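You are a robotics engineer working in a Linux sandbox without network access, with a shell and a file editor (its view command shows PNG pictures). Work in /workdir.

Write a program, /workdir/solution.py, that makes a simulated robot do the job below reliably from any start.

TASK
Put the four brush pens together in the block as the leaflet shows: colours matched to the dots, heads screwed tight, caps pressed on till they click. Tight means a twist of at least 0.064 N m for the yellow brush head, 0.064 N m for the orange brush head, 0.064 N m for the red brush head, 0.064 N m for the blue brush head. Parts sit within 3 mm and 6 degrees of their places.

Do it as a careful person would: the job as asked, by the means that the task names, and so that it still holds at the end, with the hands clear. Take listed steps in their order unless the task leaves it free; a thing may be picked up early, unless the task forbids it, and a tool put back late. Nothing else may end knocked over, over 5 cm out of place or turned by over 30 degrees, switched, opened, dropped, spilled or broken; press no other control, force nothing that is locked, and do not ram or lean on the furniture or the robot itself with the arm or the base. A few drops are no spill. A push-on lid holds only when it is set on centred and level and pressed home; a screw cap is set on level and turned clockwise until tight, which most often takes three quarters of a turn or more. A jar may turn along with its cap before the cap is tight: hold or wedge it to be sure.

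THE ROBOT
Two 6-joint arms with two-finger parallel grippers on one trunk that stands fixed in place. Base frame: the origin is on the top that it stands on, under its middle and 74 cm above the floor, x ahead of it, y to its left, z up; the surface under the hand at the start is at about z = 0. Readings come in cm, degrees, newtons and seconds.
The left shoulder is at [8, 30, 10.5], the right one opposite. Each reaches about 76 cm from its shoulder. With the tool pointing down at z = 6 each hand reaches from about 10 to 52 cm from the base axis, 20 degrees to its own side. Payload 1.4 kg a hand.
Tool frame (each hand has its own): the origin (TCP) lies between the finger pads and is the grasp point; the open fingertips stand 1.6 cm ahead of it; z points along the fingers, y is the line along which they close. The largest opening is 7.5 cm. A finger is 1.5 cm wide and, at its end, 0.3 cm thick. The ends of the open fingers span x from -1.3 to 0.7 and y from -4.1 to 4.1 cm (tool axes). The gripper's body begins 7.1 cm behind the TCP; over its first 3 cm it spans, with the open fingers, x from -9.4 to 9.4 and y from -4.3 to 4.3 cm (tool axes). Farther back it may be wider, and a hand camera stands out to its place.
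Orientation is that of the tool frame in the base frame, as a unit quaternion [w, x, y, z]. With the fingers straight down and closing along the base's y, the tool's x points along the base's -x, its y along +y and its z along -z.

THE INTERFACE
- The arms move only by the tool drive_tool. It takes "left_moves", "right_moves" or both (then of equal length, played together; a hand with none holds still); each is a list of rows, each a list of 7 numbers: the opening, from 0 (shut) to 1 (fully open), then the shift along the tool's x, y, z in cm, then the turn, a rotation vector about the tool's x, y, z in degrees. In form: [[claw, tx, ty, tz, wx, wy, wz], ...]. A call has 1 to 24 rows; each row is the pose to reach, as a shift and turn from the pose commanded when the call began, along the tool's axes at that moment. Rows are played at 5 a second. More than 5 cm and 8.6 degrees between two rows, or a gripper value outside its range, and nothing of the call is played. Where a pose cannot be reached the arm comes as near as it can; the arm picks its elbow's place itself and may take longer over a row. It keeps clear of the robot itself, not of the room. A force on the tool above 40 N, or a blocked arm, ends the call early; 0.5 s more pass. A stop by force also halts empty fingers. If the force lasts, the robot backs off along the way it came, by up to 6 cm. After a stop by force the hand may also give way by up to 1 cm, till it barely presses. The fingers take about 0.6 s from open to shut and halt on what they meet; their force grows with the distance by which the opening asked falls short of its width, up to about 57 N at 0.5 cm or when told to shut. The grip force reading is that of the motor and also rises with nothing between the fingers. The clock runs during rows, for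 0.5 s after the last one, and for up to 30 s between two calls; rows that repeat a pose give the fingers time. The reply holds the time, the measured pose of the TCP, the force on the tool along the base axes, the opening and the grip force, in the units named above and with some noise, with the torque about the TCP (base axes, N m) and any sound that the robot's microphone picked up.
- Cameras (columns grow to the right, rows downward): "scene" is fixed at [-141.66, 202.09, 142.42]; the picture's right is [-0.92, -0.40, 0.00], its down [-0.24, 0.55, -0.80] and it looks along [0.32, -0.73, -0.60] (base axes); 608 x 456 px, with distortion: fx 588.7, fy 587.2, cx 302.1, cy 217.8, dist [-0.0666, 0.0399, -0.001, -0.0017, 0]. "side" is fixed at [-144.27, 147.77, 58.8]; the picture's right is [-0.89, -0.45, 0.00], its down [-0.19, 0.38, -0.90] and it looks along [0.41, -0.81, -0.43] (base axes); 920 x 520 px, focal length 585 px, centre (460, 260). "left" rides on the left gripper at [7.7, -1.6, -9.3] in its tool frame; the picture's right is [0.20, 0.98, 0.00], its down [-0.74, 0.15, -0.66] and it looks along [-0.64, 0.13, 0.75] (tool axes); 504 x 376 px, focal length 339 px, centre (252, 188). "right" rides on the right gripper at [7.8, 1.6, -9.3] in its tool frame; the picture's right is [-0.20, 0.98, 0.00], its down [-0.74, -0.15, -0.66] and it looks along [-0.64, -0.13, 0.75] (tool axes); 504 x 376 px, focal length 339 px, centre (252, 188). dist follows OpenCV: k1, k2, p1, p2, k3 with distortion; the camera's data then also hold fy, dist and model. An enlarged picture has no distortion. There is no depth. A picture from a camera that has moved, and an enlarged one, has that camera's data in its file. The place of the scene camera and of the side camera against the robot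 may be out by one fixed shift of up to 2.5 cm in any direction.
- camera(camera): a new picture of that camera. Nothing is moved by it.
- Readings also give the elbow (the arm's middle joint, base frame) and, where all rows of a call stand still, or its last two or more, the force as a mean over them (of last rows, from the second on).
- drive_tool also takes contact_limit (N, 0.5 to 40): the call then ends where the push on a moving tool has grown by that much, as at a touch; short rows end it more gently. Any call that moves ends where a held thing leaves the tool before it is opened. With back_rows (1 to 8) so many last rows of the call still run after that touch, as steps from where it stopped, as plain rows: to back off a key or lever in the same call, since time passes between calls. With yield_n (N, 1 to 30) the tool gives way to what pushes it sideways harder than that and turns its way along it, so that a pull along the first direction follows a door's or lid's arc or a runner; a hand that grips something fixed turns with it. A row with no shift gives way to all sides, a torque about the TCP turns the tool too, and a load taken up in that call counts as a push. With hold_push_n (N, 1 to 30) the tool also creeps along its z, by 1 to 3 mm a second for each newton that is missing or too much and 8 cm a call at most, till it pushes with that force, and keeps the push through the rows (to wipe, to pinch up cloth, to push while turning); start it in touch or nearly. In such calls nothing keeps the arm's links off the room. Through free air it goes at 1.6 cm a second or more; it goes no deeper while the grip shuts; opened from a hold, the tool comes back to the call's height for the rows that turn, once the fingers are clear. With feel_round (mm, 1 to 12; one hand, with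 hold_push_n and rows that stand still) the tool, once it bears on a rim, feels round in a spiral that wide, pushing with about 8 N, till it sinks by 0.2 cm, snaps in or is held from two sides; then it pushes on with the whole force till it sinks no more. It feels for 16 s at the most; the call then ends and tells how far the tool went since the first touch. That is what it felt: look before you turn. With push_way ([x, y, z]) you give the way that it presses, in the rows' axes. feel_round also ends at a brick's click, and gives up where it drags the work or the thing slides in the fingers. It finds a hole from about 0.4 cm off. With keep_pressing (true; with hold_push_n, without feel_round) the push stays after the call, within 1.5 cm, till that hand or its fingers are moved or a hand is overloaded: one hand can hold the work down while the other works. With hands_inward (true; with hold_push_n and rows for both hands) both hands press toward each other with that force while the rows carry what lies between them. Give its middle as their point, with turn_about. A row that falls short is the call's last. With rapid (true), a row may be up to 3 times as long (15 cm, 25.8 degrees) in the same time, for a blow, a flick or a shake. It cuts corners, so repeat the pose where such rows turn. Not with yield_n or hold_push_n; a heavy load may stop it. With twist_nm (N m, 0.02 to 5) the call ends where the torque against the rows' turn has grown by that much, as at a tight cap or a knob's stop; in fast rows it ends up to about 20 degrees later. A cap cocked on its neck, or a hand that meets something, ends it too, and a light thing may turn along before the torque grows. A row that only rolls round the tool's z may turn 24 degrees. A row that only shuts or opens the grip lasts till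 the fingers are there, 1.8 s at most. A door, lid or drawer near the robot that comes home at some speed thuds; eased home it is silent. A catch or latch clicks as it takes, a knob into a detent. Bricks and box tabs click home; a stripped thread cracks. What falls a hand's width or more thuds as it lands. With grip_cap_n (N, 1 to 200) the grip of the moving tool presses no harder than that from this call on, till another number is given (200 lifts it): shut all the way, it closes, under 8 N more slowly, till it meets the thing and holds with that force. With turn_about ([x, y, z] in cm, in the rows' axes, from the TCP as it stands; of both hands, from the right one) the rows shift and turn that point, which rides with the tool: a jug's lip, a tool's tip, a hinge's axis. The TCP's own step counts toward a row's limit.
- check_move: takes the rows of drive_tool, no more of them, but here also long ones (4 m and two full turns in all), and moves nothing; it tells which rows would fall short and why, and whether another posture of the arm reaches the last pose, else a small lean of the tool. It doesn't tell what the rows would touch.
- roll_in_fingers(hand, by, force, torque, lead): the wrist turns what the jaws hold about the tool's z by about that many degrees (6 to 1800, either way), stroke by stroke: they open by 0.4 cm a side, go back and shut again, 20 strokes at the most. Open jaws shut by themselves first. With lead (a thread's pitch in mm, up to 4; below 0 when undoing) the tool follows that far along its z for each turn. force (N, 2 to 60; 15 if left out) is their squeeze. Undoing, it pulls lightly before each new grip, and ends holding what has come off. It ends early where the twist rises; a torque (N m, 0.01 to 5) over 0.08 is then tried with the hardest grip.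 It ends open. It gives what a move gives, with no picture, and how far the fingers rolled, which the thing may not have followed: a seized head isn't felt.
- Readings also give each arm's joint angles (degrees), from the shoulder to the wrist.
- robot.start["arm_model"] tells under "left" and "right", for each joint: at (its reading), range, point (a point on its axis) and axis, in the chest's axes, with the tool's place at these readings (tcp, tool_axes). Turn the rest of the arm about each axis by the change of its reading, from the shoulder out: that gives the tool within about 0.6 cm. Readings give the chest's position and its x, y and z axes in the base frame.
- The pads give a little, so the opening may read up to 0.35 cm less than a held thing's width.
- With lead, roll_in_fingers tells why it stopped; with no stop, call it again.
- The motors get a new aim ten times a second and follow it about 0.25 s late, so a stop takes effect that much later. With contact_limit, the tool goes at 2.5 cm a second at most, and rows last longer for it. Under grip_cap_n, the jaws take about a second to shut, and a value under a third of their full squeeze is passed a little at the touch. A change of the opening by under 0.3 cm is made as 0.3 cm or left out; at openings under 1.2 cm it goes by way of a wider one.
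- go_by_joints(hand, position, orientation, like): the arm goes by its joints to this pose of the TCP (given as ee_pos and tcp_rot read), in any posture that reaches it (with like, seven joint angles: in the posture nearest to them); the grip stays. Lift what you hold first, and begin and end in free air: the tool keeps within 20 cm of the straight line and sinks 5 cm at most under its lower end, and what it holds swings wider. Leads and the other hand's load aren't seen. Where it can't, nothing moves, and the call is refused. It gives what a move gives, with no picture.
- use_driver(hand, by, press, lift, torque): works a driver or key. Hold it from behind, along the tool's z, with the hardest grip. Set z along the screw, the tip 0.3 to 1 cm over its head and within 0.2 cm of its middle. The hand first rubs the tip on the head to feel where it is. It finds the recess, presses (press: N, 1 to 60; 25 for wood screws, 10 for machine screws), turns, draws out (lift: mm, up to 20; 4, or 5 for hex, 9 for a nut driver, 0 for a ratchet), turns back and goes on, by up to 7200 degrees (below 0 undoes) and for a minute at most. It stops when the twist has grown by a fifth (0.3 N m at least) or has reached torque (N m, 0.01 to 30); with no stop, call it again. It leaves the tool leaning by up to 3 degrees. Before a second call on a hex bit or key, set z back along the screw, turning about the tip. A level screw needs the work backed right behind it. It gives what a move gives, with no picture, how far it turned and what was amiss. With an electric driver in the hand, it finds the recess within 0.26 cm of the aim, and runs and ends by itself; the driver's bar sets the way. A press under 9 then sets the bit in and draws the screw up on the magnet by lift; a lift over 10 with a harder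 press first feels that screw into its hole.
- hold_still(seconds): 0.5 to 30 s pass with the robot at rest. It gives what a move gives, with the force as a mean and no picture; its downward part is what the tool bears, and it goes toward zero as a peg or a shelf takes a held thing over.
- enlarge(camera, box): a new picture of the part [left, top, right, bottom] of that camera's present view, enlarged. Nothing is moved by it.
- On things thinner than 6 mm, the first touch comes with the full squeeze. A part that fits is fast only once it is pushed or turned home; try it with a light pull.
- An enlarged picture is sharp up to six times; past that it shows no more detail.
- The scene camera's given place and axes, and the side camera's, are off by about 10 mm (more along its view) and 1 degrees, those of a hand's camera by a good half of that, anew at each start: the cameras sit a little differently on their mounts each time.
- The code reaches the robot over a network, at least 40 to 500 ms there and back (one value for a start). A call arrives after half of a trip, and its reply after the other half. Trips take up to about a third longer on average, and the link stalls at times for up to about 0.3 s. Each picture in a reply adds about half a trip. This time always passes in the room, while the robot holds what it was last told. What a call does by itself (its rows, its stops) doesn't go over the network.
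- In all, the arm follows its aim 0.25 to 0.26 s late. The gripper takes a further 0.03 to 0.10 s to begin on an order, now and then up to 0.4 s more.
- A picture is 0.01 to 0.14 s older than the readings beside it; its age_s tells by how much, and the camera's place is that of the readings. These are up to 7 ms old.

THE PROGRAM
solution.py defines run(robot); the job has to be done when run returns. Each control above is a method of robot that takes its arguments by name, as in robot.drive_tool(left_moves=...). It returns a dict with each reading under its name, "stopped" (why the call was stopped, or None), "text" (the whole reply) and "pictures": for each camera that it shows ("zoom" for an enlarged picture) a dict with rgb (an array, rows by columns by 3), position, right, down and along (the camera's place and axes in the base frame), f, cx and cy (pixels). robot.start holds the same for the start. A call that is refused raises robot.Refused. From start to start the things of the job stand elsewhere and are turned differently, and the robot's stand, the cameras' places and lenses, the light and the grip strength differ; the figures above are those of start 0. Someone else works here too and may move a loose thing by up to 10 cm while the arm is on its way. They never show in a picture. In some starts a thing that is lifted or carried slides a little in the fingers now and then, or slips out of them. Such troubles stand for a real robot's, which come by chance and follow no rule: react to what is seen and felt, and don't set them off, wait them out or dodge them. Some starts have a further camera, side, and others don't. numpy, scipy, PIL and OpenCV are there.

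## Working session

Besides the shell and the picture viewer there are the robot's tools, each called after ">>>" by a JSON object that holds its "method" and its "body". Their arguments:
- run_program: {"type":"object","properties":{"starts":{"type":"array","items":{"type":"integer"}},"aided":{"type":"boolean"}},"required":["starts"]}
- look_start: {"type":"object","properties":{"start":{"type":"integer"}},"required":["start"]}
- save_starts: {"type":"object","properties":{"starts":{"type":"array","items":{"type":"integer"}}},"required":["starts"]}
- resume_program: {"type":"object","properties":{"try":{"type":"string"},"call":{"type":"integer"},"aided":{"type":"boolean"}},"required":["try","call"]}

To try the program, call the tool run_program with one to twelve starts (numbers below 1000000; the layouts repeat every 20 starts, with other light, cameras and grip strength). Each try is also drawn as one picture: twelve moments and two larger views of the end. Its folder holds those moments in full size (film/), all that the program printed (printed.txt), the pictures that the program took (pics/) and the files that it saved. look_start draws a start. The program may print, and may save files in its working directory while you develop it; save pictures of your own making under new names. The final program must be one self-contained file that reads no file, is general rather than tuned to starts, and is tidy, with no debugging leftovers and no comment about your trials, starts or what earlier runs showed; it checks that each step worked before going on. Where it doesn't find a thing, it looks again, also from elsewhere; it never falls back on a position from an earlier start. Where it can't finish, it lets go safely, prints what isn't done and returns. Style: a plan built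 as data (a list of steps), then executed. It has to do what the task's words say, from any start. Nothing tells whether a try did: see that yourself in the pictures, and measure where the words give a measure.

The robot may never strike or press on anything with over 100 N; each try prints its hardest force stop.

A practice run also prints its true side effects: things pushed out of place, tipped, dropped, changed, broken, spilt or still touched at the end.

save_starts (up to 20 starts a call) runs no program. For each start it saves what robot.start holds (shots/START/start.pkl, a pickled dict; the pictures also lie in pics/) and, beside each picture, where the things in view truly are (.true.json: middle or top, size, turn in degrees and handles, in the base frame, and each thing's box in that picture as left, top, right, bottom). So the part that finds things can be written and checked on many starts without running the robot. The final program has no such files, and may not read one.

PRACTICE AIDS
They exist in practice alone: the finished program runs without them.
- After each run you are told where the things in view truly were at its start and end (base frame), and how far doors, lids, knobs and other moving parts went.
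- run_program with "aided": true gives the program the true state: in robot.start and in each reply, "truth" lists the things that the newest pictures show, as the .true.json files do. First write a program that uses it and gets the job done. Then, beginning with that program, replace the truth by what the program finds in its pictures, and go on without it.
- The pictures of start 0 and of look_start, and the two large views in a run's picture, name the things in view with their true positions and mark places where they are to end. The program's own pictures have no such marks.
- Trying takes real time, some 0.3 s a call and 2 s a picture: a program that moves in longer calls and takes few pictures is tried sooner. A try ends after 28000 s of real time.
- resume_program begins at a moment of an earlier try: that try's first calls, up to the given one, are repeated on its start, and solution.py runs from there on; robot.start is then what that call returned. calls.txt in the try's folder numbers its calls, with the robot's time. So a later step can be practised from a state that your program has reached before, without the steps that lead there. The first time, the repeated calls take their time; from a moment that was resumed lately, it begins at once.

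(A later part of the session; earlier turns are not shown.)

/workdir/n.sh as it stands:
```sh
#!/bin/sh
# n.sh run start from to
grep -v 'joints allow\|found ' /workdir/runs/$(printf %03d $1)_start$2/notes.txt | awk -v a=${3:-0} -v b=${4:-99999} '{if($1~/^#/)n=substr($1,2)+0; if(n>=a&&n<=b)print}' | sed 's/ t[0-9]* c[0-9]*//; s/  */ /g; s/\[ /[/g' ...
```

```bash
        note("line up", part, change / np.repeat([1, DEG], 3), heights[fine.argmax()])
        arm.glide(over, speed=4.0, turn=20.0)
        if np.linalg.norm(change[:3]) < 0.7 and np.linalg.norm(change[3:]) < 4 * DEG:
            return tool, heights[fine.argmax()] + 0.1
    raise Trouble(f"the {part.name} does not stay in line")


def set_on(cell, arm, like):
    """Sets the held part into or onto its place in the block and lets it go."""
    part, bench = arm.load, cell.bench
    mouth, goal = MOUTH[part.kind], bench.seat(part)
    tool = tool_for(arm, goal, like)
    over = shifted(tool, (mouth + HOVER) * EZ)
    arm.tries += 1
    cell.arrive(arm, over)
    watchers = watch(cell, arm, [over, tool, cell.way_out(arm, tool, 4.0)],
                     [apply(goal, (mouth + height) * EZ) for height in (0.1, 1.5)])
    for _ in range(4):
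        tool, lowest = line_up(cell, arm, watchers, tool)
        lower(arm, tool, arm.grip[:3, 3], mouth, LOWER_TO[part.kind] if lowest < 0.2 else max(LOWER_TO[part.kind], lowest))
        measure_held(cell, arm, watchers, 1.5)
        aside, over, _ = bench.off_seat(part)
        note("reached", part, aside, over)
        if part.kind in SLOTS and (bench.on_pen(part) or (part.kind == "cartridge" and aside < 0.17)):
            arm.set_opening(0.0, 40)
            arm.push(tool, apply(arm.grip, apply(inv(arm.grip), PAD) * EZ), lowest, 28.0)
            measure_held(cell, arm, watchers, 1.5)
        elif bench.on_pen(part):
            arm.glide(shifted(tool, arm.offset(tool, PAD)[2] * EZ), rest=0)
        if bench.on_pen(part):
            let_go(cell, arm, SIDE_ROOM[0][0])
            return measure(cell, part, [arm] + watchers)
        if part.kind == "cap" and aside < 0.3 and over > mouth - 0.4:
            part.sureness = min(part.sureness, SURE) - 3
        arm.glide(shifted(tool, (mouth + HOVER) * EZ), speed=3.0)
    raise Trouble(f"the {part.name} does not go in")


def take(cell, part, more_solids=()):
    """Finds a part and picks it up. Returns the arm and the transfer, or None if it turns out to be on its pen."""
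    for rolls in range(4):
        if cell.bench.in_rack(part) and not part.troubles:
            part.sureness = SURE
        else:
            inspect(cell, part)
        if part.mounted:
            return None
        source = Station(cell, part, part.frame)
        transfer = plan_transfer(cell, part, source, more_solids)
        if (transfer is None or transfer.worth < CRAMPED) and rolls < 3 and roll_free(cell, part, source):
            continue
        if transfer is not None:
            return pick(cell, part, transfer), transfer
        break
    raise Trouble(f"no hand can take the {part.name} where it is")


def mount(cell, part):
    """Takes a part from where it is to its place in the block, by way of the mat if it must."""
    for arm in (arm for arm in cell.arms.values() if arm.load is not None):
        seat = shifted(cell.bench.seat(part), 0.6 * HIGHEST[part.kind] * EZ)
        place = easiest(cell, arm, seat[None], MOUTH[part.kind] + HOVER - 0.6 * HIGHEST[part.kind])
        if arm.load is part and arm.tries < 2 and place is not None:
            set_on(cell, arm, place[1])
        else:
            put_aside(cell, arm)
    for _ in range(5):
        taken = None if part.mounted else take(cell, part)
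        if taken is None:
            return
        arm, transfer = taken
        if transfer.target.final:
            set_on(cell, arm, transfer.place[1])
        else:
            lay_down(cell, arm, *transfer.place)
    raise Trouble(f"the {part.name} cannot be turned to suit a hand")
E
cat > src/k_finish.py <<'E'


# ------------------------------------------------------- pressing and screwing

HOME = 0.17  # how far over its seat a part that is home may be measured
TIGHT = 0.064  # N m


def press(cell, part, depth, most):
    """Presses a part down with the shut fingertips, to a depth under its seat or the most force. True if it clicked."""
    bench, arms = cell.bench, list(cell.arms.values())
    top, proud = apply(bench.seat(part), part.length * EZ), max(bench.off_seat(part)[1], 0)
    solids = bench.obstacles(bench.pen(part) + [part])
    tools, tips = fingertip_poses(top, 75)
    lever = np.linalg.norm(top[:2] - (tools @ np.append(-WRIST_TO_TCP - WRIST * EZ, 1))[..., :2], axis=-1)
    scores = np.array([np.minimum(ease(cell, arm, tools, 0.0, proud + 1.5, solids), 0.6) * (1 - lever / 30)
                       * (1 - 0.003 * np.linalg.norm(arm.tool[:3, 3] - top)) for arm in arms])
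    h, s, t = np.unravel_index(scores.argmax(), scores.shape)
    if scores[h, s, t] <= 0:
        raise Trouble(f"no hand can press the {part.name}")
    arm, tool, clicks = arms[h], tools[s, t], arms[h].clicks
    note("press", part, arm.hand, 5 * t, lever[s, t], scores[h, s, t])
    arm.set_opening(0.0, 20)
    cell.arrive(arm, shifted(tool, (proud + HOVER) * EZ))
    height = lower(arm, tool, tips[t], proud, -depth)
    if arm.clicks == clicks:
        height = arm.push(tool, tips[t], -depth, most, till_click=True)
    part.frame = bench.seat(part) @ pose(np.clip(height, 0, proud) * EZ)
    arm.glide(shifted(tool, (proud + 1.5) * EZ), speed=5.0, rest=0)
    cell.back_out(arm)
    return arm.clicks > clicks


def press_home(cell, part):
    """Presses a barrel or cartridge till it is seen to be home."""
    for depth, most in ((0.15, 28.0), (0.7, 32.0), (1.3, 35.0)):
        if cell.bench.off_seat(part)[1] > HOME:
            press(cell, part, depth, most)
            measure(cell, part)
    if cell.bench.off_seat(part)[1] > 1.5 * HOME:
        raise Trouble(f"the {part.name} does not go home")


def press_till_click(cell, part):
    """Presses a cap till it clicks; failing that, it has to be home after the hardest press."""
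    clicked = press(cell, part, 0.8, 30.0) or press(cell, part, 1.4, 35.0)
    measure(cell, part)
    if cell.bench.off_seat(part)[1] > (1.5 if clicked else 0.5) * HOME:
        raise Trouble(f"the {part.name} has not clicked home")


def plan_stroke(cell, part):
    """The arm and its poses, 5 degrees apart, for a long clockwise stroke about a head with the hand upright."""
    solids, best = cell.bench.obstacles(cell.bench.pen(part) + [part]), (0, None, None)
    tilts, middle = np.arange(0, 61, 5) * DEG, apply(cell.bench.seat(part), 1.75 * EZ)
    tools = pose(middle) @ spins("head", 5)[::-1] @ pose(axes=about(1, -tilts) @ DOWN)[:, None] @ pose(-PAD)
    for arm in cell.arms.values():
        for tilt, circle, fine in zip(tilts, tools, ease(cell, arm, tools, 3.6, 0.0, solids) > 0.2):
            for first in np.flatnonzero(fine):
                run = np.roll(np.arange(len(fine)), -first)[:31]
                q = solve(arm.hand, circle[run])[0]
                smooth = np.abs(np.diff(q, axis=0, prepend=q[:1])).max(1) < 20 * DEG
                count = np.logical_and.accumulate(fine[run] & smooth).sum()
                worth = (count - 7) * (1 - tilt / (70 * DEG)) / (1 + 0.1 * np.ptp(q[:count, :5], axis=0).sum())
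                if worth > best[0]:
                    best = (worth, arm, circle[run[:count]])
    if best[1] is None:
        raise Trouble(f"no hand can turn the {part.name}")
    return best[1:]


def feel_twist(arm, stroke):
    """Turns through the first 25 degrees of a stroke. Returns the twist against that at two places, in N m.

    It shows both in the torque reading and in how far the soft wrist trails its command.
    """
    twists = []
    for leg in (stroke[1:4], stroke[4:6]):
        arm.trace(leg)
        trail = rotvec(arm.tool[:3, :3] @ leg[-1, :3, :3].T)[2]
        twists.append((arm.torque[2] + trail / (120 * Arm.GIVE[5])) / 2)
        note("twist", arm.torque[2], trail / DEG, arm.offset(leg[-1], PAD), arm.force, arm.width)
    return np.array(twists)


def screw_tight(cell, part):
    """Turns a head clockwise, stroke by stroke, till it twice withstands well over the twist that is asked."""
    arm, stroke = plan_stroke(cell, part)
    note("screw", part, arm.hand, len(stroke), np.arccos(-stroke[0, 2, 2]) / DEG)
    opening, turns, firm = 3.6, 0.0, 0
    cell.approach(arm, stroke[0], opening)
    cell.make_room(arm, arm.model.joints(stroke)[0])
    cell.look(arm)
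    reach_for(arm, stroke[0], part)
    idle = feel_twist(arm, stroke)
    arm.trace(stroke[5::-1], rest=0)
    while firm < 2:
        if turns > 8:
            raise Trouble(f"the {part.name} does not come tight")
        pressed = shifted(stroke, -0.08 * min(turns, 4) * EZ)
        try:
            arm.set_opening(0.0, np.clip(17 + 8 * (turns - 3.8), 17, 32))
            if abs(arm.width - 2 * part.radius) > 0.5:
                raise Trouble(f"the fingers did not close on the {part.name}")
            twist = feel_twist(arm, shifted(pressed, -0.08 * EZ)) - idle
            firm = firm + 1 if twist.min() > 1.3 * TIGHT and twist.mean() > 1.8 * TIGHT else 0
            note("stroke", turns, twist, firm)
            last = 5 if firm else len(stroke) - 1
            if not firm:
                arm.trace(shifted(pressed[6:], -0.08 * EZ), turn=55.0, rest=0, rapid=True)
        finally:
            arm.set_opening(opening)
        turns += last * 5 / 360
        arm.trace(pressed[last::-1], turn=75.0, rapid=True)
    cell.back_out(arm)
    part.frame = cell.bench.seat(part)
    measure(cell, part)
    if cell.bench.off_seat(part)[1] > (1.5 if turns > 2 else 1.0) * HOME:
        raise Trouble(f"the {part.name} is stuck on its thread")
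E
cat > src/l_plan.py <<'E'


# ------------------------------------------------------------------- the plan

Step = collections.namedtuple("Step", "kind colour actions")
PLAN = ([Step("barrel", colour, (mount, press_home)) for colour in COLOURS[::-1]]
        + [Step("cartridge", colour, (mount, press_home)) for colour in COLOURS]
        + [Step("head", colour, (mount, screw_tight)) for colour in COLOURS[::-1]]
        + [Step("cap", colour, (mount, press_till_click)) for colour in COLOURS])


def recover(cell):
    """Takes both hands into free air; a part that is already in its pen stays there."""
    for arm in cell.arms.values():
        if arm.load is not None and cell.bench.on_pen(arm.load):
            let_go(cell, arm, SIDE_ROOM[0][0])
        elif cell.clearance(arm, arm.aim[None], alone=True)[0] < 1.0:
            cell.back_out(arm)


def attempt(cell, action, tries, part=None):
    """Does something, recovering and beginning again when it goes wrong. True if it worked."""
    for count in range(tries + 1):
        try:
            if count:
                recover(cell)
            if count < tries:
                action()
                return True
        except (Trouble, cell.robot.Refused) as trouble:
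            note("TROUBLE", trouble)
            print(f"Setback: {trouble}")
            if part is not None:
                part.troubles += 1
    return False


def get_ready(cell):
    """Finds the bench, calibrates both arms on it and looks for all parts."""
    if cell.bench.frame is None:
        for arm in cell.arms.values():
            arm.glide(shifted(arm.tool @ pose(axes=about(1, -10 * DEG)), 3.5 * EZ), speed=6.0, rest=0)
            cell.retire(arm)
        cell.find_bench()
    for arm in sorted(cell.arms.values(), key=lambda arm: -len(arm.model.views)):
        cell.survey(arm)


def clear_early(cell, part):
    """Moves a loose part to a free spot if the pens are going to bar the way to it."""
    bench = cell.bench
    pens = [Solid(bench.block @ pose((*hole, 8.3)), (1.1, 8.3)) for hole in HOLES]
    if part.frame is None or part.held or min(pen.distance(part.middle) for pen in pens) > 10:
        return
    if Station(cell, part, part.frame, more_solids=pens).best < 1.5 * CRAMPED:
        arm, transfer = take(cell, part, pens)
        lay_down(cell, arm, *transfer.place)


def free_hands(cell):
    for arm in cell.arms.values():
        if arm.load is not None:
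            put_aside(cell, arm)


def carry_out(cell, step):
    part = cell.bench.parts[step.kind, step.colour]
    if not part.done and all(lower.done for lower in cell.bench.pen(part)):
        note("STEP", part, save_state(cell))
        part.done = attempt(cell, lambda: [action(cell, part) for action in step.actions], 7, part)
        attempt(cell, lambda: free_hands(cell), 3)


def run(robot):
    cell = Cell(robot)
    parts = list(cell.bench.parts.values())
    if attempt(cell, lambda: get_ready(cell), 2):
        attempt(cell, lambda: cell.search(parts), 1)
        for part in parts:
            note("found", part)
            attempt(cell, lambda: clear_early(cell, part), 1)
            attempt(cell, lambda: free_hands(cell), 3)
        for _, stage in itertools.groupby(PLAN, key=lambda step: step.kind):
            for step in 2 * list(stage):
                carry_out(cell, step)
    for arm in cell.arms.values():
        attempt(cell, lambda: cell.retire(arm), 2)
    left = [part.name for part in parts if not part.done]
    print("Not done: " + ", ".join(left) if left else "All four pens are put together.")
E
cat > /tmp/e.py <<'E'
import sys; sys.path.insert(0,'/workdir/tools')
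from ed import *
sub('a','import itertools','import collections\nimport itertools')
sub('i','def gauge(cell, arm, shots):','def gauge(cell, arm, shots, must=True):')
sub('i','''    if fit.match < 0.45 or fit.count < 20:
        raise Trouble(f"the {part.name} is not seen in the fingers")
    part.frame, arm.grip = fit.frame, inv(tool) @ fit.frame
''','''    if fit.match > 0.45 and fit.count > 20:
        part.frame, arm.grip = fit.frame, inv(tool) @ fit.frame
    elif must:
        raise Trouble(f"the {part.name} is not seen in the fingers")
''')
sub('e','        note("steer", miss)\n','')
E
python /tmp/e.py
cat > exp/full.py <<'E'
_run,_Cell=run,Cell
def run(robot):
    global Cell
    robot=Rec(robot); cell=robot.cell=_Cell(robot); Cell=lambda r: cell
    try: _run(robot)
    except Exception: note(traceback.format_exc()); print(traceback.format_exc()[-500:])
    import resource; note('END',resource.getrusage(0).ru_maxrss//1000)
E
./b.sh full
cat > /tmp/e.py <<'E'
import sys; sys.path.insert(0,'/workdir/tools')
from ed import *
between('/workdir/tools/plantest.py',"if __name__",None,'''class Done(Exception): pass
def boom(*a,**k): raise Done()
NOTES=[]
def note(*a): NOTES.append(a)
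if __name__=='__main__':
  ims=[]; Arm.set_opening=boom; Cell.approach=boom
  for s,T in sorted(layouts().items()):
    if sys.argv[1:] and str(s) not in sys.argv[1:]: continue
    c=layout_cell(s,T); b=c.bench; t0=time.time(); o=[]
    def plan(p,more=()):
        txt=''
        for i in range(4):
            src=Station(c,p,p.frame); t=plan_transfer(c,p,src,more); r=NOTES[-1][-1]
            if (t is None or t.worth<CRAMPED) and i<3:
                try: roll_free(c,p,src)
                except Done:
                    if not i: ims.append(plan_view(c,p,'%d %s roll %.2f'%(s,p.name,NOTES[-1][3])))
                    txt+='R'; p.frame=shifted(p.frame,NOTES[-1][-1]); continue
            break
        if t is None or t.worth<CRAMPED: ims.append(plan_view(c,p,'%d %s %s'%(s,p.name,t and round(t.worth,2))))
        o.append(txt+('>'.join('%s%d'%(h[0],w*10) for h,w in r) or 'FAIL')+('^' if p.kind=='cap' and p.upright else '')); return t
    pens = [Solid(b.block @ pose((*hole, 8.3)), (1.1, 8.3)) for hole in HOLES]
    for p in b.parts.values():
        if p.frame[2,3]>0 and min(x.distance(p.middle) for x in pens)<10 and Station(c,p,p.frame,more_solids=pens).best<1.5*CRAMPED:
            o.append('early '+p.name); t=plan(p,pens)
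            if t: p.frame=t.place[0]
    for st in PLAN:
        p=b.parts[st.kind,st.colour]; g=b.seat(p)
        if p.frame[2,3]>0: plan(p)
        p.frame=g; p.mounted=True
        try:
            if st.kind=='head': screw_tight(c,p)
            elif st.kind!='barrel': press(c,p,0,0)
        except Done: n=NOTES[-1]; o[-1]+='(%d,%d)'%(n[3],n[4]) if st.kind=='head' and (n[3]<25 or n[4]>22) or st.kind!='head' and n[4]>5 else ''
        except Trouble as e: o.append(str(e))
        if st in PLAN[3::4]: o.append('|')
    print(s,*o,round(time.time()-t0))
  mont(ims,'/workdir/view/a.png',6,250)
''')
E
python /tmp/e.py; timeout 550 python tools/plantest.py
```

```text
0 early red cap l6>l8 l9 l9 l9 l9 | r9 r9 r9 r9 | l7 r4 l8>r7 l8 | r3 r9 l8 r9 | 2
1 l9 l9 l9 l9 | r9 r9 r9 r9 | r8>l8 l8 l8 l6 | r9 r3 l8 r3 | 2
2 l9 l9 l9 l9 | r9 r9 r9 r9 | l4 r6 l8 l6 | r9^ r9 r9 r9 | 1
3 l9 l9 l9 l9 | r9 r9 r9 r9 | r5 r5 l8 r6 | r5 r9 r9 | 1
4 l9 l9 l9 l9 | l9 r9 r9 r9 | l9 l7 l9 l9 | r7 r9 r9 Rr5 | 3
5 l9 l9 l9 l9 | l9 r9 l9 r9 | Rl2 l9 Rl3>l9 Rl6>l9 | l4 r6 l9 r6>r9 | 9
6 l9 l9 l9 l9 | l9 r9 r9 r9 | l9 l7 l5 l6 | r7 r9 r9 r8 | 1
7 l9 l9 l9 l9 | l9 r9 l9 r9 | l8>r9 l8>r9 l8>r9 l8 | Rr5>l9 r6 Rr5 r9 | 6
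8 l9 l9 l9 l9 | r9 r9 r9 r9 | Rl4>r9 l5 r4 l7 |(25,6) r9 r9 r5 | 4
9 l9 l9 l9 l9 | r9 r9 r9 r9 | l5 l7 l9 Rl4 | r9 | 3
10 l9 l9 l9 l9 | r9 r9 r9 r9 | l5>r7 l5>l8 l6 Rl3 | r7 l3>l8 r9 | 6
11 l9 l9 l9 l9 | l9 l8 l9 r9 | l8 l7 Rl3 l7 | r7>l9 r9 l5 r9 | 3
12 l9 l9 l9 l9 | r9 r9 r9 r9 | l4 l4 l2 r6 | r5 r6>r8 r9 | 3
13 l9 l9 l9 l9 | r9 r9 r9 r9 | l3 l9 Rl5 | | 3
14 l9 l9 l9 l9 | r9 r9 r9 r9 | l8 l4 l5>l9 l9 | r7 r9 l5 r6>l8 | 3
15 l9 l9 l9 l9 | r9 r9 r9 r9 | Rl6>r8 l3 Rl6 l8 | r8 r9 r8 r9 | 4
16 early red cap Rl2>l7 l9 l9 l9 l9 | r9 r9 r9 r9 | l8 l8 l7 l5 | r9 r6 l8 r9 | 4
17 l9 l9 l9 l9 | r9 r9 r9 r9 | l9 l6 r3 l9 | r9 Rr2 r9 | 4
18 l9 l9 l9 l9 | r9 r9 r9 r9 | l9 l7 l8 l8 | r9^ r6>l8 | 2
19 l9 l9 l9 l9 | r9 r9 r9 r9 | l3>l9 l7 l7 l9 | r9 r10^ r5 r9 | 3
```

```bash
cd /workdir && df -h . | tail -1 && du -sh runs
```

```text
/dev/vda        252G  1.9G   80G   3% /
344M	runs
```

>>> {"method": "run_program", "body": {"starts": [0,5,6,7], "aided": true}}

```text
start 0: the program ran to its end; ended at 2833 s after 1671 calls; force stops 0; side effects: none; picture: runs/016_start0/film.png
truly, at the start (base frame, cm): yellow pen barrel middle [36.9, 28.2, 5.6], turned -85.0 degrees; yellow ink cartridge middle [41.7, -27.2, 5.9], turned -85.0 degrees; orange pen barrel middle [37.8, 17.8, 5.6], turned -85.0 degrees; orange ink cartridge middle [42.6, -37.6, 5.9], turned -85.0 degrees; red pen barrel middle [36.4, 33.4, 5.6], turned -85.0 degrees; red ink cartridge middle [41.2, -22.0, 5.9], turned -85.0 degrees; blue pen barrel middle [37.3, 23.0, 5.6], turned -85.0 degrees; blue ink cartridge middle [42.1, -32.4, 5.9], turned -85.0 degrees; yellow brush head middle [31.6, 19.6, 1.9], turned -14.0 degrees; yellow brush cap middle [28.3, -34.1, 1.9], turned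 177.0 degrees; orange brush head middle [31.0, 24.0, 1.9], turned 86.0 degrees; orange brush cap middle [25.1, -28.7, 1.9], turned 86.0 degrees; red brush head middle [20.4, -7.2, 1.9], turned 129.0 degrees; blue brush head middle [27.6, 29.2, 1.9], turned -126.0 degrees; blue brush cap middle [21.3, -36.9, 1.9], turned 65.0 degrees; pen block middle [31.5, -2.8, 2.9], turned -85.0 degrees
truly, at the end (base frame, cm): yellow pen barrel middle [31.5, 5.6, 6.4], turned -176.0 degrees; yellow ink cartridge middle [31.5, 5.6, 7.4], turned -16.0 degrees; orange pen barrel middle [31.9, 0.1, 6.4], turned -175.0 degrees; orange ink cartridge middle [31.9, 0.1, 7.3], turned -57.0 degrees; red pen barrel middle [32.4, -5.5, 6.4], turned -175.0 degrees; red ink cartridge middle [32.4, -5.5, 7.3], turned -85.0 degrees; blue pen barrel middle [32.8, -11.1, 6.4], turned -176.0 degrees; blue ink cartridge middle [32.8, -11.1, 7.3], turned -71.0 degrees; yellow brush head middle [31.5, 5.6, 13.0], turned -152.0 degrees; yellow brush cap middle [31.5, 5.6, 14.8], turned 79.0 degrees; orange brush head middle [31.9, 0.1, 13.0], turned -7.0 degrees; orange brush cap middle [31.9, 0.1, 14.8], turned 140.0 degrees; red brush head middle [56.5, -63.6, 1.0], turned 82.0 degrees; red brush cap middle [37.7, 7.7, 1.9], turned -34.0 degrees; blue brush head middle [32.8, -11.1, 13.0], turned 69.0 degrees; blue brush cap middle [32.8, -11.1, 14.8], turned 125.0 degrees
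truly, parts that move: brown mailer front wall turns from 90 (shut) to 0 (open) degrees: 0 at the start, 0 to 0 on the way, 0 at the end
Setback: the orange cartridge is not seen in the fingers
Setback: the red cartridge is not seen in the fingers
Setback: the blue cartridge is not seen in the fingers
Setback: no free way for the left arm
Setback: no free way for the left arm
Setback: no free way for the left arm
Setback: no free way for the left arm
Setback: no free way for the left arm
Setback: no free way for the left arm
Setback: no free way for the left arm
Setback: no free way for the left arm
Setback: no free way for the left arm
Setback: no free way for the left arm
Setback: no free way for the left arm
Setback: no free way for the left arm
Setback: no free way for the left arm
Setback: no free way for the left arm
Setback: the orange head does not come tight
Setback: the orange head does not come tight
Setback: the yellow head is not on its pen
Setback: no free way for the left arm
Setback: the red head is not on its pen
Setback: not found: red head
Setback: the right arm was stopped on its way: stopped in row 6 (right hand): the arm was blocked (forearm on something outside); the commanded pose is now the measured one
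Setback: the right arm was stopped on its way: stopped in row 2 (right hand): the arm was blocked (forearm on something outside); the commanded pose is now the measured one
Setback: the right arm was stopped on its way: stopped in row 5 (right hand): the arm was blocked; the commanded pose is now the measured one
Setback: the right arm was stopped on its way: stopped in row 9 (right hand): the arm was blocked (forearm on something outside); the commanded pose is now the measured one
Setback: the right arm was stopped on its way: stopped in row 12 (right hand): the arm was blocked; the commanded pose is now the measured one
Setback: no free way for the right arm
Setback: no free way for the right arm
Setback: no free way for the right arm
Setback: no free way for the right arm
Setback: no free way for the right arm
Setback: no free way for the right arm
Setback: no free way for the right arm
Not done: red head, red cap

start 5: the program ran to its end; ended at 3015 s after 1606 calls; force stops 0; side effects: none; picture: runs/016_start5/film.png
truly, at the start (base frame, cm): yellow pen barrel middle [45.6, 42.0, 5.6], turned -95.0 degrees; yellow ink cartridge middle [40.5, -13.4, 5.9], turned -95.0 degrees; orange pen barrel middle [44.7, 31.6, 5.6], turned -95.0 degrees; orange ink cartridge middle [39.5, -23.7, 5.9], turned -95.0 degrees; red pen barrel middle [46.1, 47.2, 5.6], turned -95.0 degrees; red ink cartridge middle [41.0, -8.2, 5.9], turned -95.0 degrees; blue pen barrel middle [45.2, 36.8, 5.6], turned -95.0 degrees; blue ink cartridge middle [40.0, -18.6, 5.9], turned -95.0 degrees; yellow brush head middle [42.0, 45.1, 1.9], turned 158.0 degrees; yellow brush cap middle [25.5, -23.1, 1.9], turned 164.0 degrees; orange brush head middle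 [45.2, 53.9, 1.2], turned 159.0 degrees; orange brush cap middle [23.0, -14.0, 1.9], turned -44.0 degrees; red brush head middle [22.3, 11.4, 1.9], turned 169.0 degrees; red brush cap middle [26.8, -3.2, 1.9], turned -78.0 degrees; blue brush head middle [49.2, 36.3, 1.9], turned 165.0 degrees; blue brush cap middle [19.6, -23.4, 1.9], turned -81.0 degrees
truly, at the end (base frame, cm): yellow pen barrel middle [36.2, 20.7, 6.4], turned -96.0 degrees; yellow ink cartridge middle [36.3, 20.7, 7.3], turned -50.0 degrees; orange pen barrel middle [35.7, 15.2, 6.4], turned -96.0 degrees; orange ink cartridge middle [35.7, 15.2, 7.3], turned -36.0 degrees; red pen barrel middle [35.1, 9.6, 6.4], turned -95.0 degrees; blue pen barrel middle [34.6, 4.0, 6.4], turned -95.0 degrees; blue ink cartridge middle [34.6, 4.0, 7.3], turned -51.0 degrees; yellow brush head middle [36.2, 20.7, 13.0], turned 9.0 degrees; yellow brush cap middle [36.2, 20.7, 14.8], turned 9.0 degrees; orange brush head middle [35.7, 15.2, 13.0], turned -158.0 degrees; orange brush cap middle [35.7, 15.2, 14.8], turned 85.0 degrees; red brush head middle [35.1, 9.6, 13.0], turned 84.0 degrees; red brush cap middle [35.1, 9.6, 14.8], turned 70.0 degrees; blue brush head middle [34.6, 4.0, 13.0], turned 140.0 degrees; blue brush cap middle [34.6, 4.0, 14.8], turned 55.0 degrees; pen block middle [34.8, 12.4, 2.9], turned -95.0 degrees
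Setback: the red cartridge is not seen in the fingers
Setback: the blue cartridge is not seen in the fingers
Setback: no free way for the right arm
Setback: no free way for the right arm
Setback: no free way for the right arm
Setback: no free way for the right arm
Setback: no free way for the right arm
Setback: no free way for the right arm
Setback: no free way for the right arm
Setback: no free way for the right arm
Setback: no free way for the right arm
Setback: no free way for the right arm
Setback: no free way for the right arm
Setback: no free way for the right arm
Setback: no free way for the right arm
Setback: no free way for the right arm
Setback: the orange head is not on its pen
Setback: no free way for the right arm
Setback: no free way for the right arm
Setback: no free way for the right arm
Setback: no free way for the right arm
Setback: no free way for the right arm
Setback: no free way for the right arm
Setback: no free way for the right arm
All four pens are put together.

start 6: the program ran to its end; ended at 4790 s after 2338 calls; force stops 0; side effects: none; picture: runs/016_start6/film.png
truly, at the start (base frame, cm): yellow pen barrel middle [38.5, 39.7, 5.6], turned -88.0 degrees; yellow ink cartridge middle [40.5, -15.9, 5.9], turned -88.0 degrees; orange pen barrel middle [38.9, 29.3, 5.6], turned -88.0 degrees; orange ink cartridge middle [40.9, -26.3, 5.9], turned -88.0 degrees; red pen barrel middle [38.4, 44.9, 5.6], turned -88.0 degrees; red ink cartridge middle [40.4, -10.7, 5.9], turned -88.0 degrees; blue pen barrel middle [38.7, 34.5, 5.6], turned -88.0 degrees; blue ink cartridge middle [40.7, -21.1, 5.9], turned -88.0 degrees; yellow brush head middle [21.3, 14.9, 1.9], turned 140.0 degrees; yellow brush cap middle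 [27.4, -19.3, 1.9], turned 152.0 degrees; orange brush head middle [38.7, 23.5, 1.9], turned -87.0 degrees; orange brush cap middle [20.4, -17.4, 1.9], turned 10.0 degrees; red brush head middle [29.1, 41.0, 1.9], turned -21.0 degrees; red brush cap middle [26.5, -37.0, 1.0], turned 73.0 degrees; blue brush head middle [19.3, 46.1, 1.9], turned -129.0 degrees; blue brush cap middle [22.2, -27.5, 1.9], turned -132.0 degrees
truly, at the end (base frame, cm): yellow pen barrel middle [32.2, 17.4, 6.4], turned -90.0 degrees; orange pen barrel middle [32.3, 11.8, 6.4], turned -90.0 degrees; red pen barrel middle [32.3, 6.2, 6.4], turned 0.0 degrees; blue pen barrel middle [32.3, 0.6, 6.4], turned -180.0 degrees; yellow brush head middle [32.2, 17.4, 13.0], turned 105.0 degrees; yellow brush cap middle [32.2, 17.4, 14.8], turned 122.0 degrees; orange brush head middle [32.3, 11.8, 13.0], turned 105.0 degrees; orange brush cap middle [32.3, 11.8, 14.8], turned 122.0 degrees; red brush head middle [32.3, 6.2, 13.0], turned -172.0 degrees; red brush cap middle [32.3, 6.2, 14.8], turned -178.0 degrees; blue brush head middle [32.3, 0.6, 13.0], turned 60.0 degrees; blue brush cap middle [32.3, 0.6, 14.8], turned 109.0 degrees; pen block middle [31.7, 9.0, 2.9], turned -90.0 degrees; pen board middle [31.6, 9.0, 2.2], turned -88.0 degrees; framing board middle [32.6, 39.1, -19.0], turned -88.0 degrees
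Setback: the red barrel is not on its pen
Setback: the orange cartridge is not seen in the fingers
Setback: the red cartridge is not seen in the fingers
Setback: the red head is not on its pen
Setback: no free way for the right arm
Setback: no free way for the right arm
Setback: no free way for the right arm
Setback: no free way for the right arm
Setback: no free way for the right arm
Setback: no free way for the right arm
Setback: no free way for the right arm
Setback: no free way for the right arm
Setback: no free way for the right arm
Setback: no free way for the right arm
Setback: no free way for the right arm
Setback: no free way for the right arm
Setback: no free way for the right arm
Setback: no free way for the right arm
Setback: no free way for the right arm
Setback: no free way for the right arm
Setback: no free way for the right arm
Setback: no free way for the right arm
Setback: no free way for the right arm
Setback: the yellow head does not come tight
Setback: the yellow head does not come tight
Setback: the yellow head does not come tight
Setback: the red head does not come tight
Setback: the fingers met something on their way to the red head
Setback: the red head does not come tight
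Setback: the red head does not come tight
Setback: no free way for the right arm
Setback: the blue cap slipped out of the right hand
All four pens are put together.

start 7: the program ran to its end; ended at 5719 s after 2847 calls; force stops 0; side effects: none; picture: runs/016_start7/film.png
truly, at the start (base frame, cm): yellow pen barrel middle [44.5, 42.0, 5.6], turned -94.0 degrees; yellow ink cartridge middle [40.2, -13.4, 5.9], turned -94.0 degrees; orange pen barrel middle [43.7, 31.6, 5.6], turned -94.0 degrees; orange ink cartridge middle [39.4, -23.8, 5.9], turned -94.0 degrees; red pen barrel middle [44.9, 47.2, 5.6], turned -94.0 degrees; red ink cartridge middle [40.6, -8.2, 5.9], turned -94.0 degrees; blue pen barrel middle [44.1, 36.8, 5.6], turned -94.0 degrees; blue ink cartridge middle [39.8, -18.6, 5.9], turned -94.0 degrees; yellow brush head middle [34.3, 52.7, 1.9], turned 56.0 degrees; yellow brush cap middle [26.2, -21.4, 1.9], turned -67.0 degrees; orange brush head middle [44.6, 60.0, 1.0], turned 77.0 degrees; orange brush cap middle [23.7, -14.9, 1.9], turned -49.0 degrees; red brush head middle [50.9, 35.1, 1.9], turned 55.0 degrees; red brush cap middle [43.9, -11.7, 1.9], turned 154.0 degrees; blue brush head middle [31.7, 27.2, 1.9], turned 49.0 degrees; blue brush cap middle [20.8, -22.6, 1.9], turned 11.0 degrees
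truly, at the end (base frame, cm): yellow pen barrel middle [35.7, 20.5, 6.4], turned -96.0 degrees; yellow ink cartridge middle [35.7, 20.5, 7.3], turned -62.0 degrees; orange pen barrel middle [35.2, 15.0, 6.4], turned -95.0 degrees; orange ink cartridge middle [35.2, 15.0, 7.3], turned -31.0 degrees; red pen barrel middle [34.7, 9.4, 6.4], turned -96.0 degrees; red ink cartridge middle [34.7, 9.4, 7.3], turned -60.0 degrees; blue pen barrel middle [34.1, 3.8, 6.4], turned -96.0 degrees; blue ink cartridge middle [34.1, 3.8, 7.3], turned -36.0 degrees; yellow brush head middle [35.7, 20.5, 13.0], turned 101.0 degrees; yellow brush cap middle [35.7, 20.5, 14.8], turned 143.0 degrees; orange brush head middle [35.2, 15.0, 13.0], turned 117.0 degrees; orange brush cap middle [35.2, 15.0, 14.8], turned 54.0 degrees; red brush head middle [34.7, 9.4, 13.0], turned 59.0 degrees; red brush cap middle [34.7, 9.4, 14.8], turned -173.0 degrees; blue brush head middle [34.1, 3.8, 13.0], turned 35.0 degrees; blue brush cap middle [34.1, 3.8, 14.8], turned 137.0 degrees
Setback: the red barrel is not seen in the fingers
Setback: the red cartridge is not seen in the fingers
Setback: the red head does not come tight
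Setback: the red head does not come tight
Setback: the red head does not come tight
Setback: the red head does not come tight
Setback: the red head does not come tight
Setback: the red head does not come tight
Setback: the red head does not come tight
Setback: the orange cap does not go in
Setback: the orange cap does not go in
Setback: the fingers met something on their way to the red cap
Setback: the red cap does not go in
Setback: the blue cap slipped out of the right hand
Setback: the blue cap slipped out of the right hand
Setback: the blue cap slipped out of the right hand
All four pens are put together.
```

```bash
cd /workdir; for s in 0 5 6 7; do echo "== $s"; grep -E 'STEP|TROUBLE|END' runs/016_start$s/notes.txt | sed 's/ None//; s/TROUBLE/!/; s/STEP //' | awk '{k=$0; sub(/^#[0-9]+ t[0-9]+ c[0-9]+ /,"",k); if(k!=last) printf "%s %s %s; ", $1,$2,substr(k,1,42); last=k}'; tail -1 runs/016_start$s/notes.txt; done
```

```text
== 0
#45 t114 blue barrel; #83 t160 red barrel; #122 t208 orange barrel; #209 t305 yellow barrel; #249 t353 yellow cartridge; #325 t457 orange cartridge; #371 t517 ! the orange cartridge is not seen in the ; #398 t548 red cartridge; #441 t600 ! the red cartridge is not seen in the fin; #463 t628 blue cartridge; #504 t678 ! the blue cartridge is not seen in the fi; #531 t711 blue head; #566 t764 ! no free way for the left arm; #566 t764 red head; #566 t764 ! no free way for the left arm; #566 t764 orange head; #758 t1181 ! the orange head does not come tight; #945 t1579 yellow head; #998 t1651 ! the yellow head is not on its pen; #1064 t1757 ! no free way for the left arm; #1142 t1921 blue head; #1218 t2077 red head; #1293 t2203 ! the red head is not on its pen; #1357 t2324 ! not found: red head; #1407 t2419 ! the right arm was stopped on its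 way: st; #1417 t2434 ! the right arm was stopped on its way: st; #1419 t2436 ! the right arm was stopped on its way: st; #1425 t2446 ! the right arm was stopped on its way: st; #1453 t2494 ! the right arm was stopped on its way: st; #1453 t2494 yellow cap; #1498 t2571 ! no free way for the right arm; #1504 t2589 orange cap; #1575 t2692 blue cap; #1646 t2790 yellow cap; #1671 t2833 END 239; #1671 t2833 c195 END 239
== 5
#44 t110 blue barrel; #82 t166 red barrel; #175 t296 orange barrel; #242 t386 yellow barrel; #280 t442 yellow cartridge; #353 t561 orange cartridge; #446 t708 red cartridge; #490 t782 ! the red cartridge is not seen in the fin; #517 t821 blue cartridge; #565 t898 ! the blue cartridge is not seen in the fi; #593 t947 blue head; #684 t1126 ! no free way for the right arm; #684 t1126 red head; #684 t1126 ! no free way for the right arm; #684 t1126 orange head; #735 t1226 ! the orange head is not on its pen; #973 t1750 yellow head; #1107 t2038 blue head; #1180 t2208 red head; #1298 t2459 yellow cap; #1369 t2591 orange cap; #1412 t2668 ! no free way for the right arm; #1418 t2686 red cap; #1488 t2803 blue cap; #1582 t2969 orange cap; #1606 t3015 END 239; #1606 t3015 c171 END 239
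== 6
#45 t122 blue barrel; #85 t180 red barrel; #207 t359 ! the red barrel is not on its pen; #289 t498 orange barrel; #329 t564 yellow barrel; #368 t622 yellow cartridge; #442 t738 orange cartridge; #487 t811 ! the orange cartridge is not seen in the ; #510 t854 red cartridge; #555 t923 ! the red cartridge is not seen in the fin; #581 t972 blue cartridge; #677 t1116 blue head; #789 t1362 red head; #845 t1454 ! the red head is not on its pen; #884 t1525 ! no free way for the right arm; #884 t1525 orange head; #898 t1559 ! no free way for the right arm; #898 t1559 yellow head; #898 t1559 ! no free way for the right arm; #1078 t2004 ! the yellow head does not come tight; #1390 t2742 red head; #1526 t3080 ! the red head does not come tight; #1530 t3086 ! the fingers met something on their way t; #1661 t3404 ! the red head does not come tight; #1899 t3962 orange head; #2006 t4198 yellow cap; #2058 t4287 ! no free way for the right arm; #2082 t4331 orange cap; #2153 t4454 red cap; #2233 t4590 blue cap; #2251 t4633 ! the blue cap slipped out of the right ha; #2338 t4790 END 239; #2338 t4790 c176 END 239
== 7
#44 t116 blue barrel; #86 t178 red barrel; #132 t246 ! the red barrel is not seen in the finger; #162 t283 orange barrel; #202 t339 yellow barrel; #239 t392 yellow cartridge; #313 t511 orange cartridge; #394 t643 red cartridge; #434 t707 ! the red cartridge is not seen in the fin; #460 t744 blue cartridge; #559 t897 blue head; #702 t1205 red head; #906 t1673 ! the red head does not come tight; #1765 t3724 orange head; #1931 t4085 yellow head; #2043 t4321 red head; #2128 t4517 yellow cap; #2233 t4701 orange cap; #2310 t4816 ! the orange cap does not go in; #2437 t5009 red cap; #2495 t5130 ! the fingers met something on their way t; #2617 t5329 ! the red cap does not go in;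 #2707 t5452 blue cap; #2726 t5493 ! the blue cap slipped out of the right ha; #2847 t5719 END 243; #2847 t5719 c174 END 243
```

View /workdir/runs/016_start0/film.png

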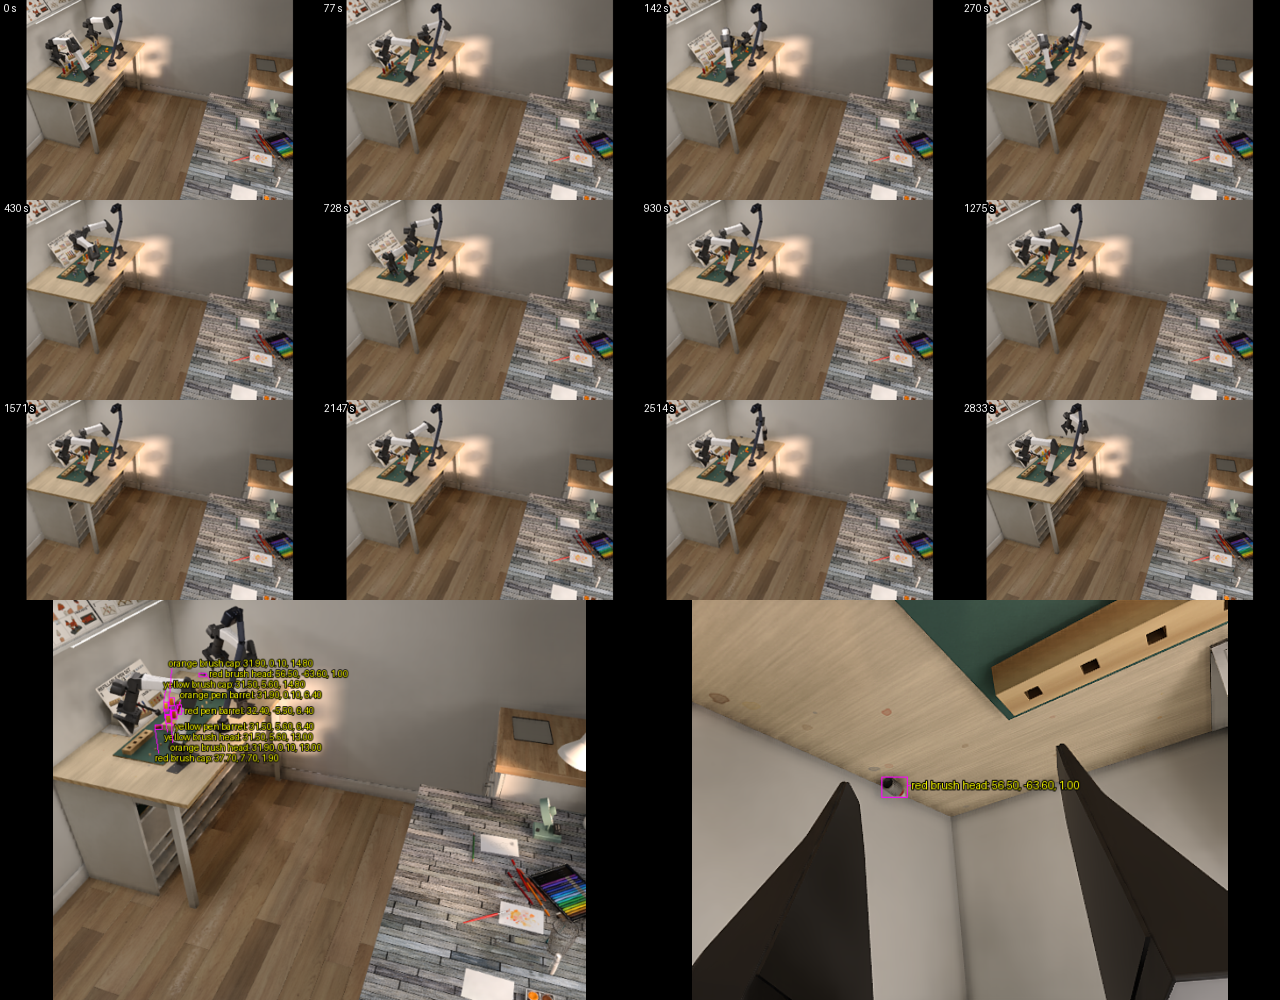

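```bash
cd /workdir && ./n.sh 16 0 1218 1300 | grep -v '^#[0-9]* \(pen\|inspect try\)' | cut -c1-130; echo; ./n.sh 16 0 545 567 | grep -v '^#[0-9]* \(pen\|inspect try\)'| uniq | cut -c1-130
```

```text
#1218 placed blue head err[0.06 -0.01 0.05] tilt0 0.75 332 [0.04 0.05 0.07]
#1218 STATE
#1218 STEP red head None
#1222 recognised red head 0.85 False [21.38 -14.42 2.03]
#1222 recognised red head 0.74 True [20.62 -7.98 2.01]
#1226 recognised red head 0.88 False [21.46 -14.35 1.98]
#1230 sureness 0.00
#1230 inspect red head err[-0.02 -0.13 0.02] tilt90 dir1.00 0.92 212
#1230 plan red head 0.93 [('left', 0.66), ('left', 0.71)]
#1239 grip red head 2.09 [-0.33 2.02 0.27] [0.02 -0.07 -0.05] 120.00
#1244 gauge red head 0.91 62 0 [-0.04 -0.04 -0.02 -0.31 1.23 -0. ]
#1246 laid red head 0 [0.02 -0.19 0.12] [0.2 0.5 0.8]
#1253 sureness 0.00
#1253 inspect red head err[0.06 -0.01 -0.02] tilt90 dir1.00 0.97 179
#1253 plan red head 0.98 [('right', 0.66)]
#1260 grip red head 2.09 [-0.32 -0.35 0.3 ] [-0. -0.01 -0.07] 75.00
#1266 gauge red head 0.64 81 0 [-0.2 -0.02 -0.1 0.38 0.47 0. ]
#1266 sureness 0.00
#1266 line up red head err[0.23 -0.01 -0.14] tilt1 [0.13 -0.08 0.03 -0.76 -0.73 -0.1 ] 0.10
#1268 lower 2.70 [-0.04 -0.04 -0.08] [-0.4 1.8 1.2] -0.70
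#1269 lower 2.40 [-0.03 0.01 0.14] [0.4 -0.9 0.3] 1.20
#1270 lower 2.10 [-0.01 0.04 0.08] [-0.5 -1. 0.5] 0.30
#1271 lower 1.80 [0.05 0.15 -0.15] [0.5 -1.9 0.5] 0.50
#1272 lower 1.50 [-0. 0.11 -0. ] [0.3 -0.2 0.8] 0.50
#1273 lower 1.20 [0.01 0.02 -0.01] [0.2 -0.7 0.3] 0.50
#1274 lower 0.90 [-0.05 -0.02 -0.1 ] [-0.2 0.7 0. ] 0.50
#1275 lower 0.60 [-0.04 -0. -0.05] [-0.6 -1.7 -0.5] 0.50
#1276 lower 0.30 [-0.02 -0.04 0.1 ] [0.6 -1. 1.5] 0.50
#1277 lower 0.20 [-0. -0. 0.19] [0.7 -1. 3.2] 0.50
#1278 gauge red head 0.64 81 0 [-0.02 -0.04 0.06 0.15 0.97 -0. ]
#1278 sureness 0.00
#1278 reached red head 0.07 0.48
#1280 TEXT drive_tool heard: thud, thud, thud, thud
#1283 measure failed red head 0.03 8
#1287 measure failed red head 0.07 17
#1293 measure failed red head 0.03 14
#1293 TROUBLE the red head is not on its pen

#549 gauge blue head 0.86 105 0 [-0.05 0.05 -0.07 0.07 -0.6 -0. ]
#549 sureness 0.00
#549 line up blue head err[0.04 -0.03 -0.02] tilt1 [0.06 -0.02 0.12 -0.01 0.53 0.15] 0.00
#551 lower 2.70 [0.03 -0.06 -0.03] [0. -0.4 1. ] 0.70
#552 lower 2.40 [0.01 -0.05 0.04] [-0.2 0.3 1.1] 1.00
#553 lower 2.10 [-0. -0.07 0.1 ] [0.3 1.6 0.5] 1.10
#554 lower 1.80 [0.03 0.09 -0.13] [-0.3 -1. 0.4] 0.50
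#555 lower 1.50 [-0.02 0.04 -0.02] [-0.3 1.1 0.8] 0.50
#556 lower 1.20 [-0.03 -0. -0.01] [0.4 -0.3 0.7] 0.50
#557 lower 0.90 [0.04 -0.03 -0.01] [-0.5 -0.1 1.2] 0.50
#558 lower 0.60 [-0.02 0.03 0.05] [1. 0.5 0.3] 0.50
#559 lower 0.30 [-0.01 0.07 0.18] [-1.4 0.6 1.3] 0.50
#560 lower 0.00 [0.1 0.01 0.46] [-0.2 0.8 1.8] 0.50
#561 gauge blue head 0.79 91 0 [-0.01 0.03 -0.01 -0.09 -0.04 -0. ]
#561 sureness 0.00
#561 reached blue head 0.16 0.48
#566 placed blue head err[0.05 -0.09 -0.03] tilt0 0.84 192 [0.12 0.27 0.13]
#566 screw blue head right 31 0.00
#566 TROUBLE no free way for the left arm
#566 screw blue head right 31 0.00
#566 TROUBLE no free way for the left arm
#566 screw blue head right 31 0.00
#566 TROUBLE no free way for the left arm
#566 screw blue head right 31 0.00
#566 TROUBLE no free way for the left arm
#566 screw blue head right 31 0.00
#566 TROUBLE no free way for the left arm
#566 screw blue head right 31 0.00
#566 TROUBLE no free way for the left arm
#566 screw blue head right 31 0.00
#566 TROUBLE no free way for the left arm
#566 STATE
#566 STEP red head None
#566 TROUBLE no free way for the left arm
#566 STATE
#566 STEP orange head None
```

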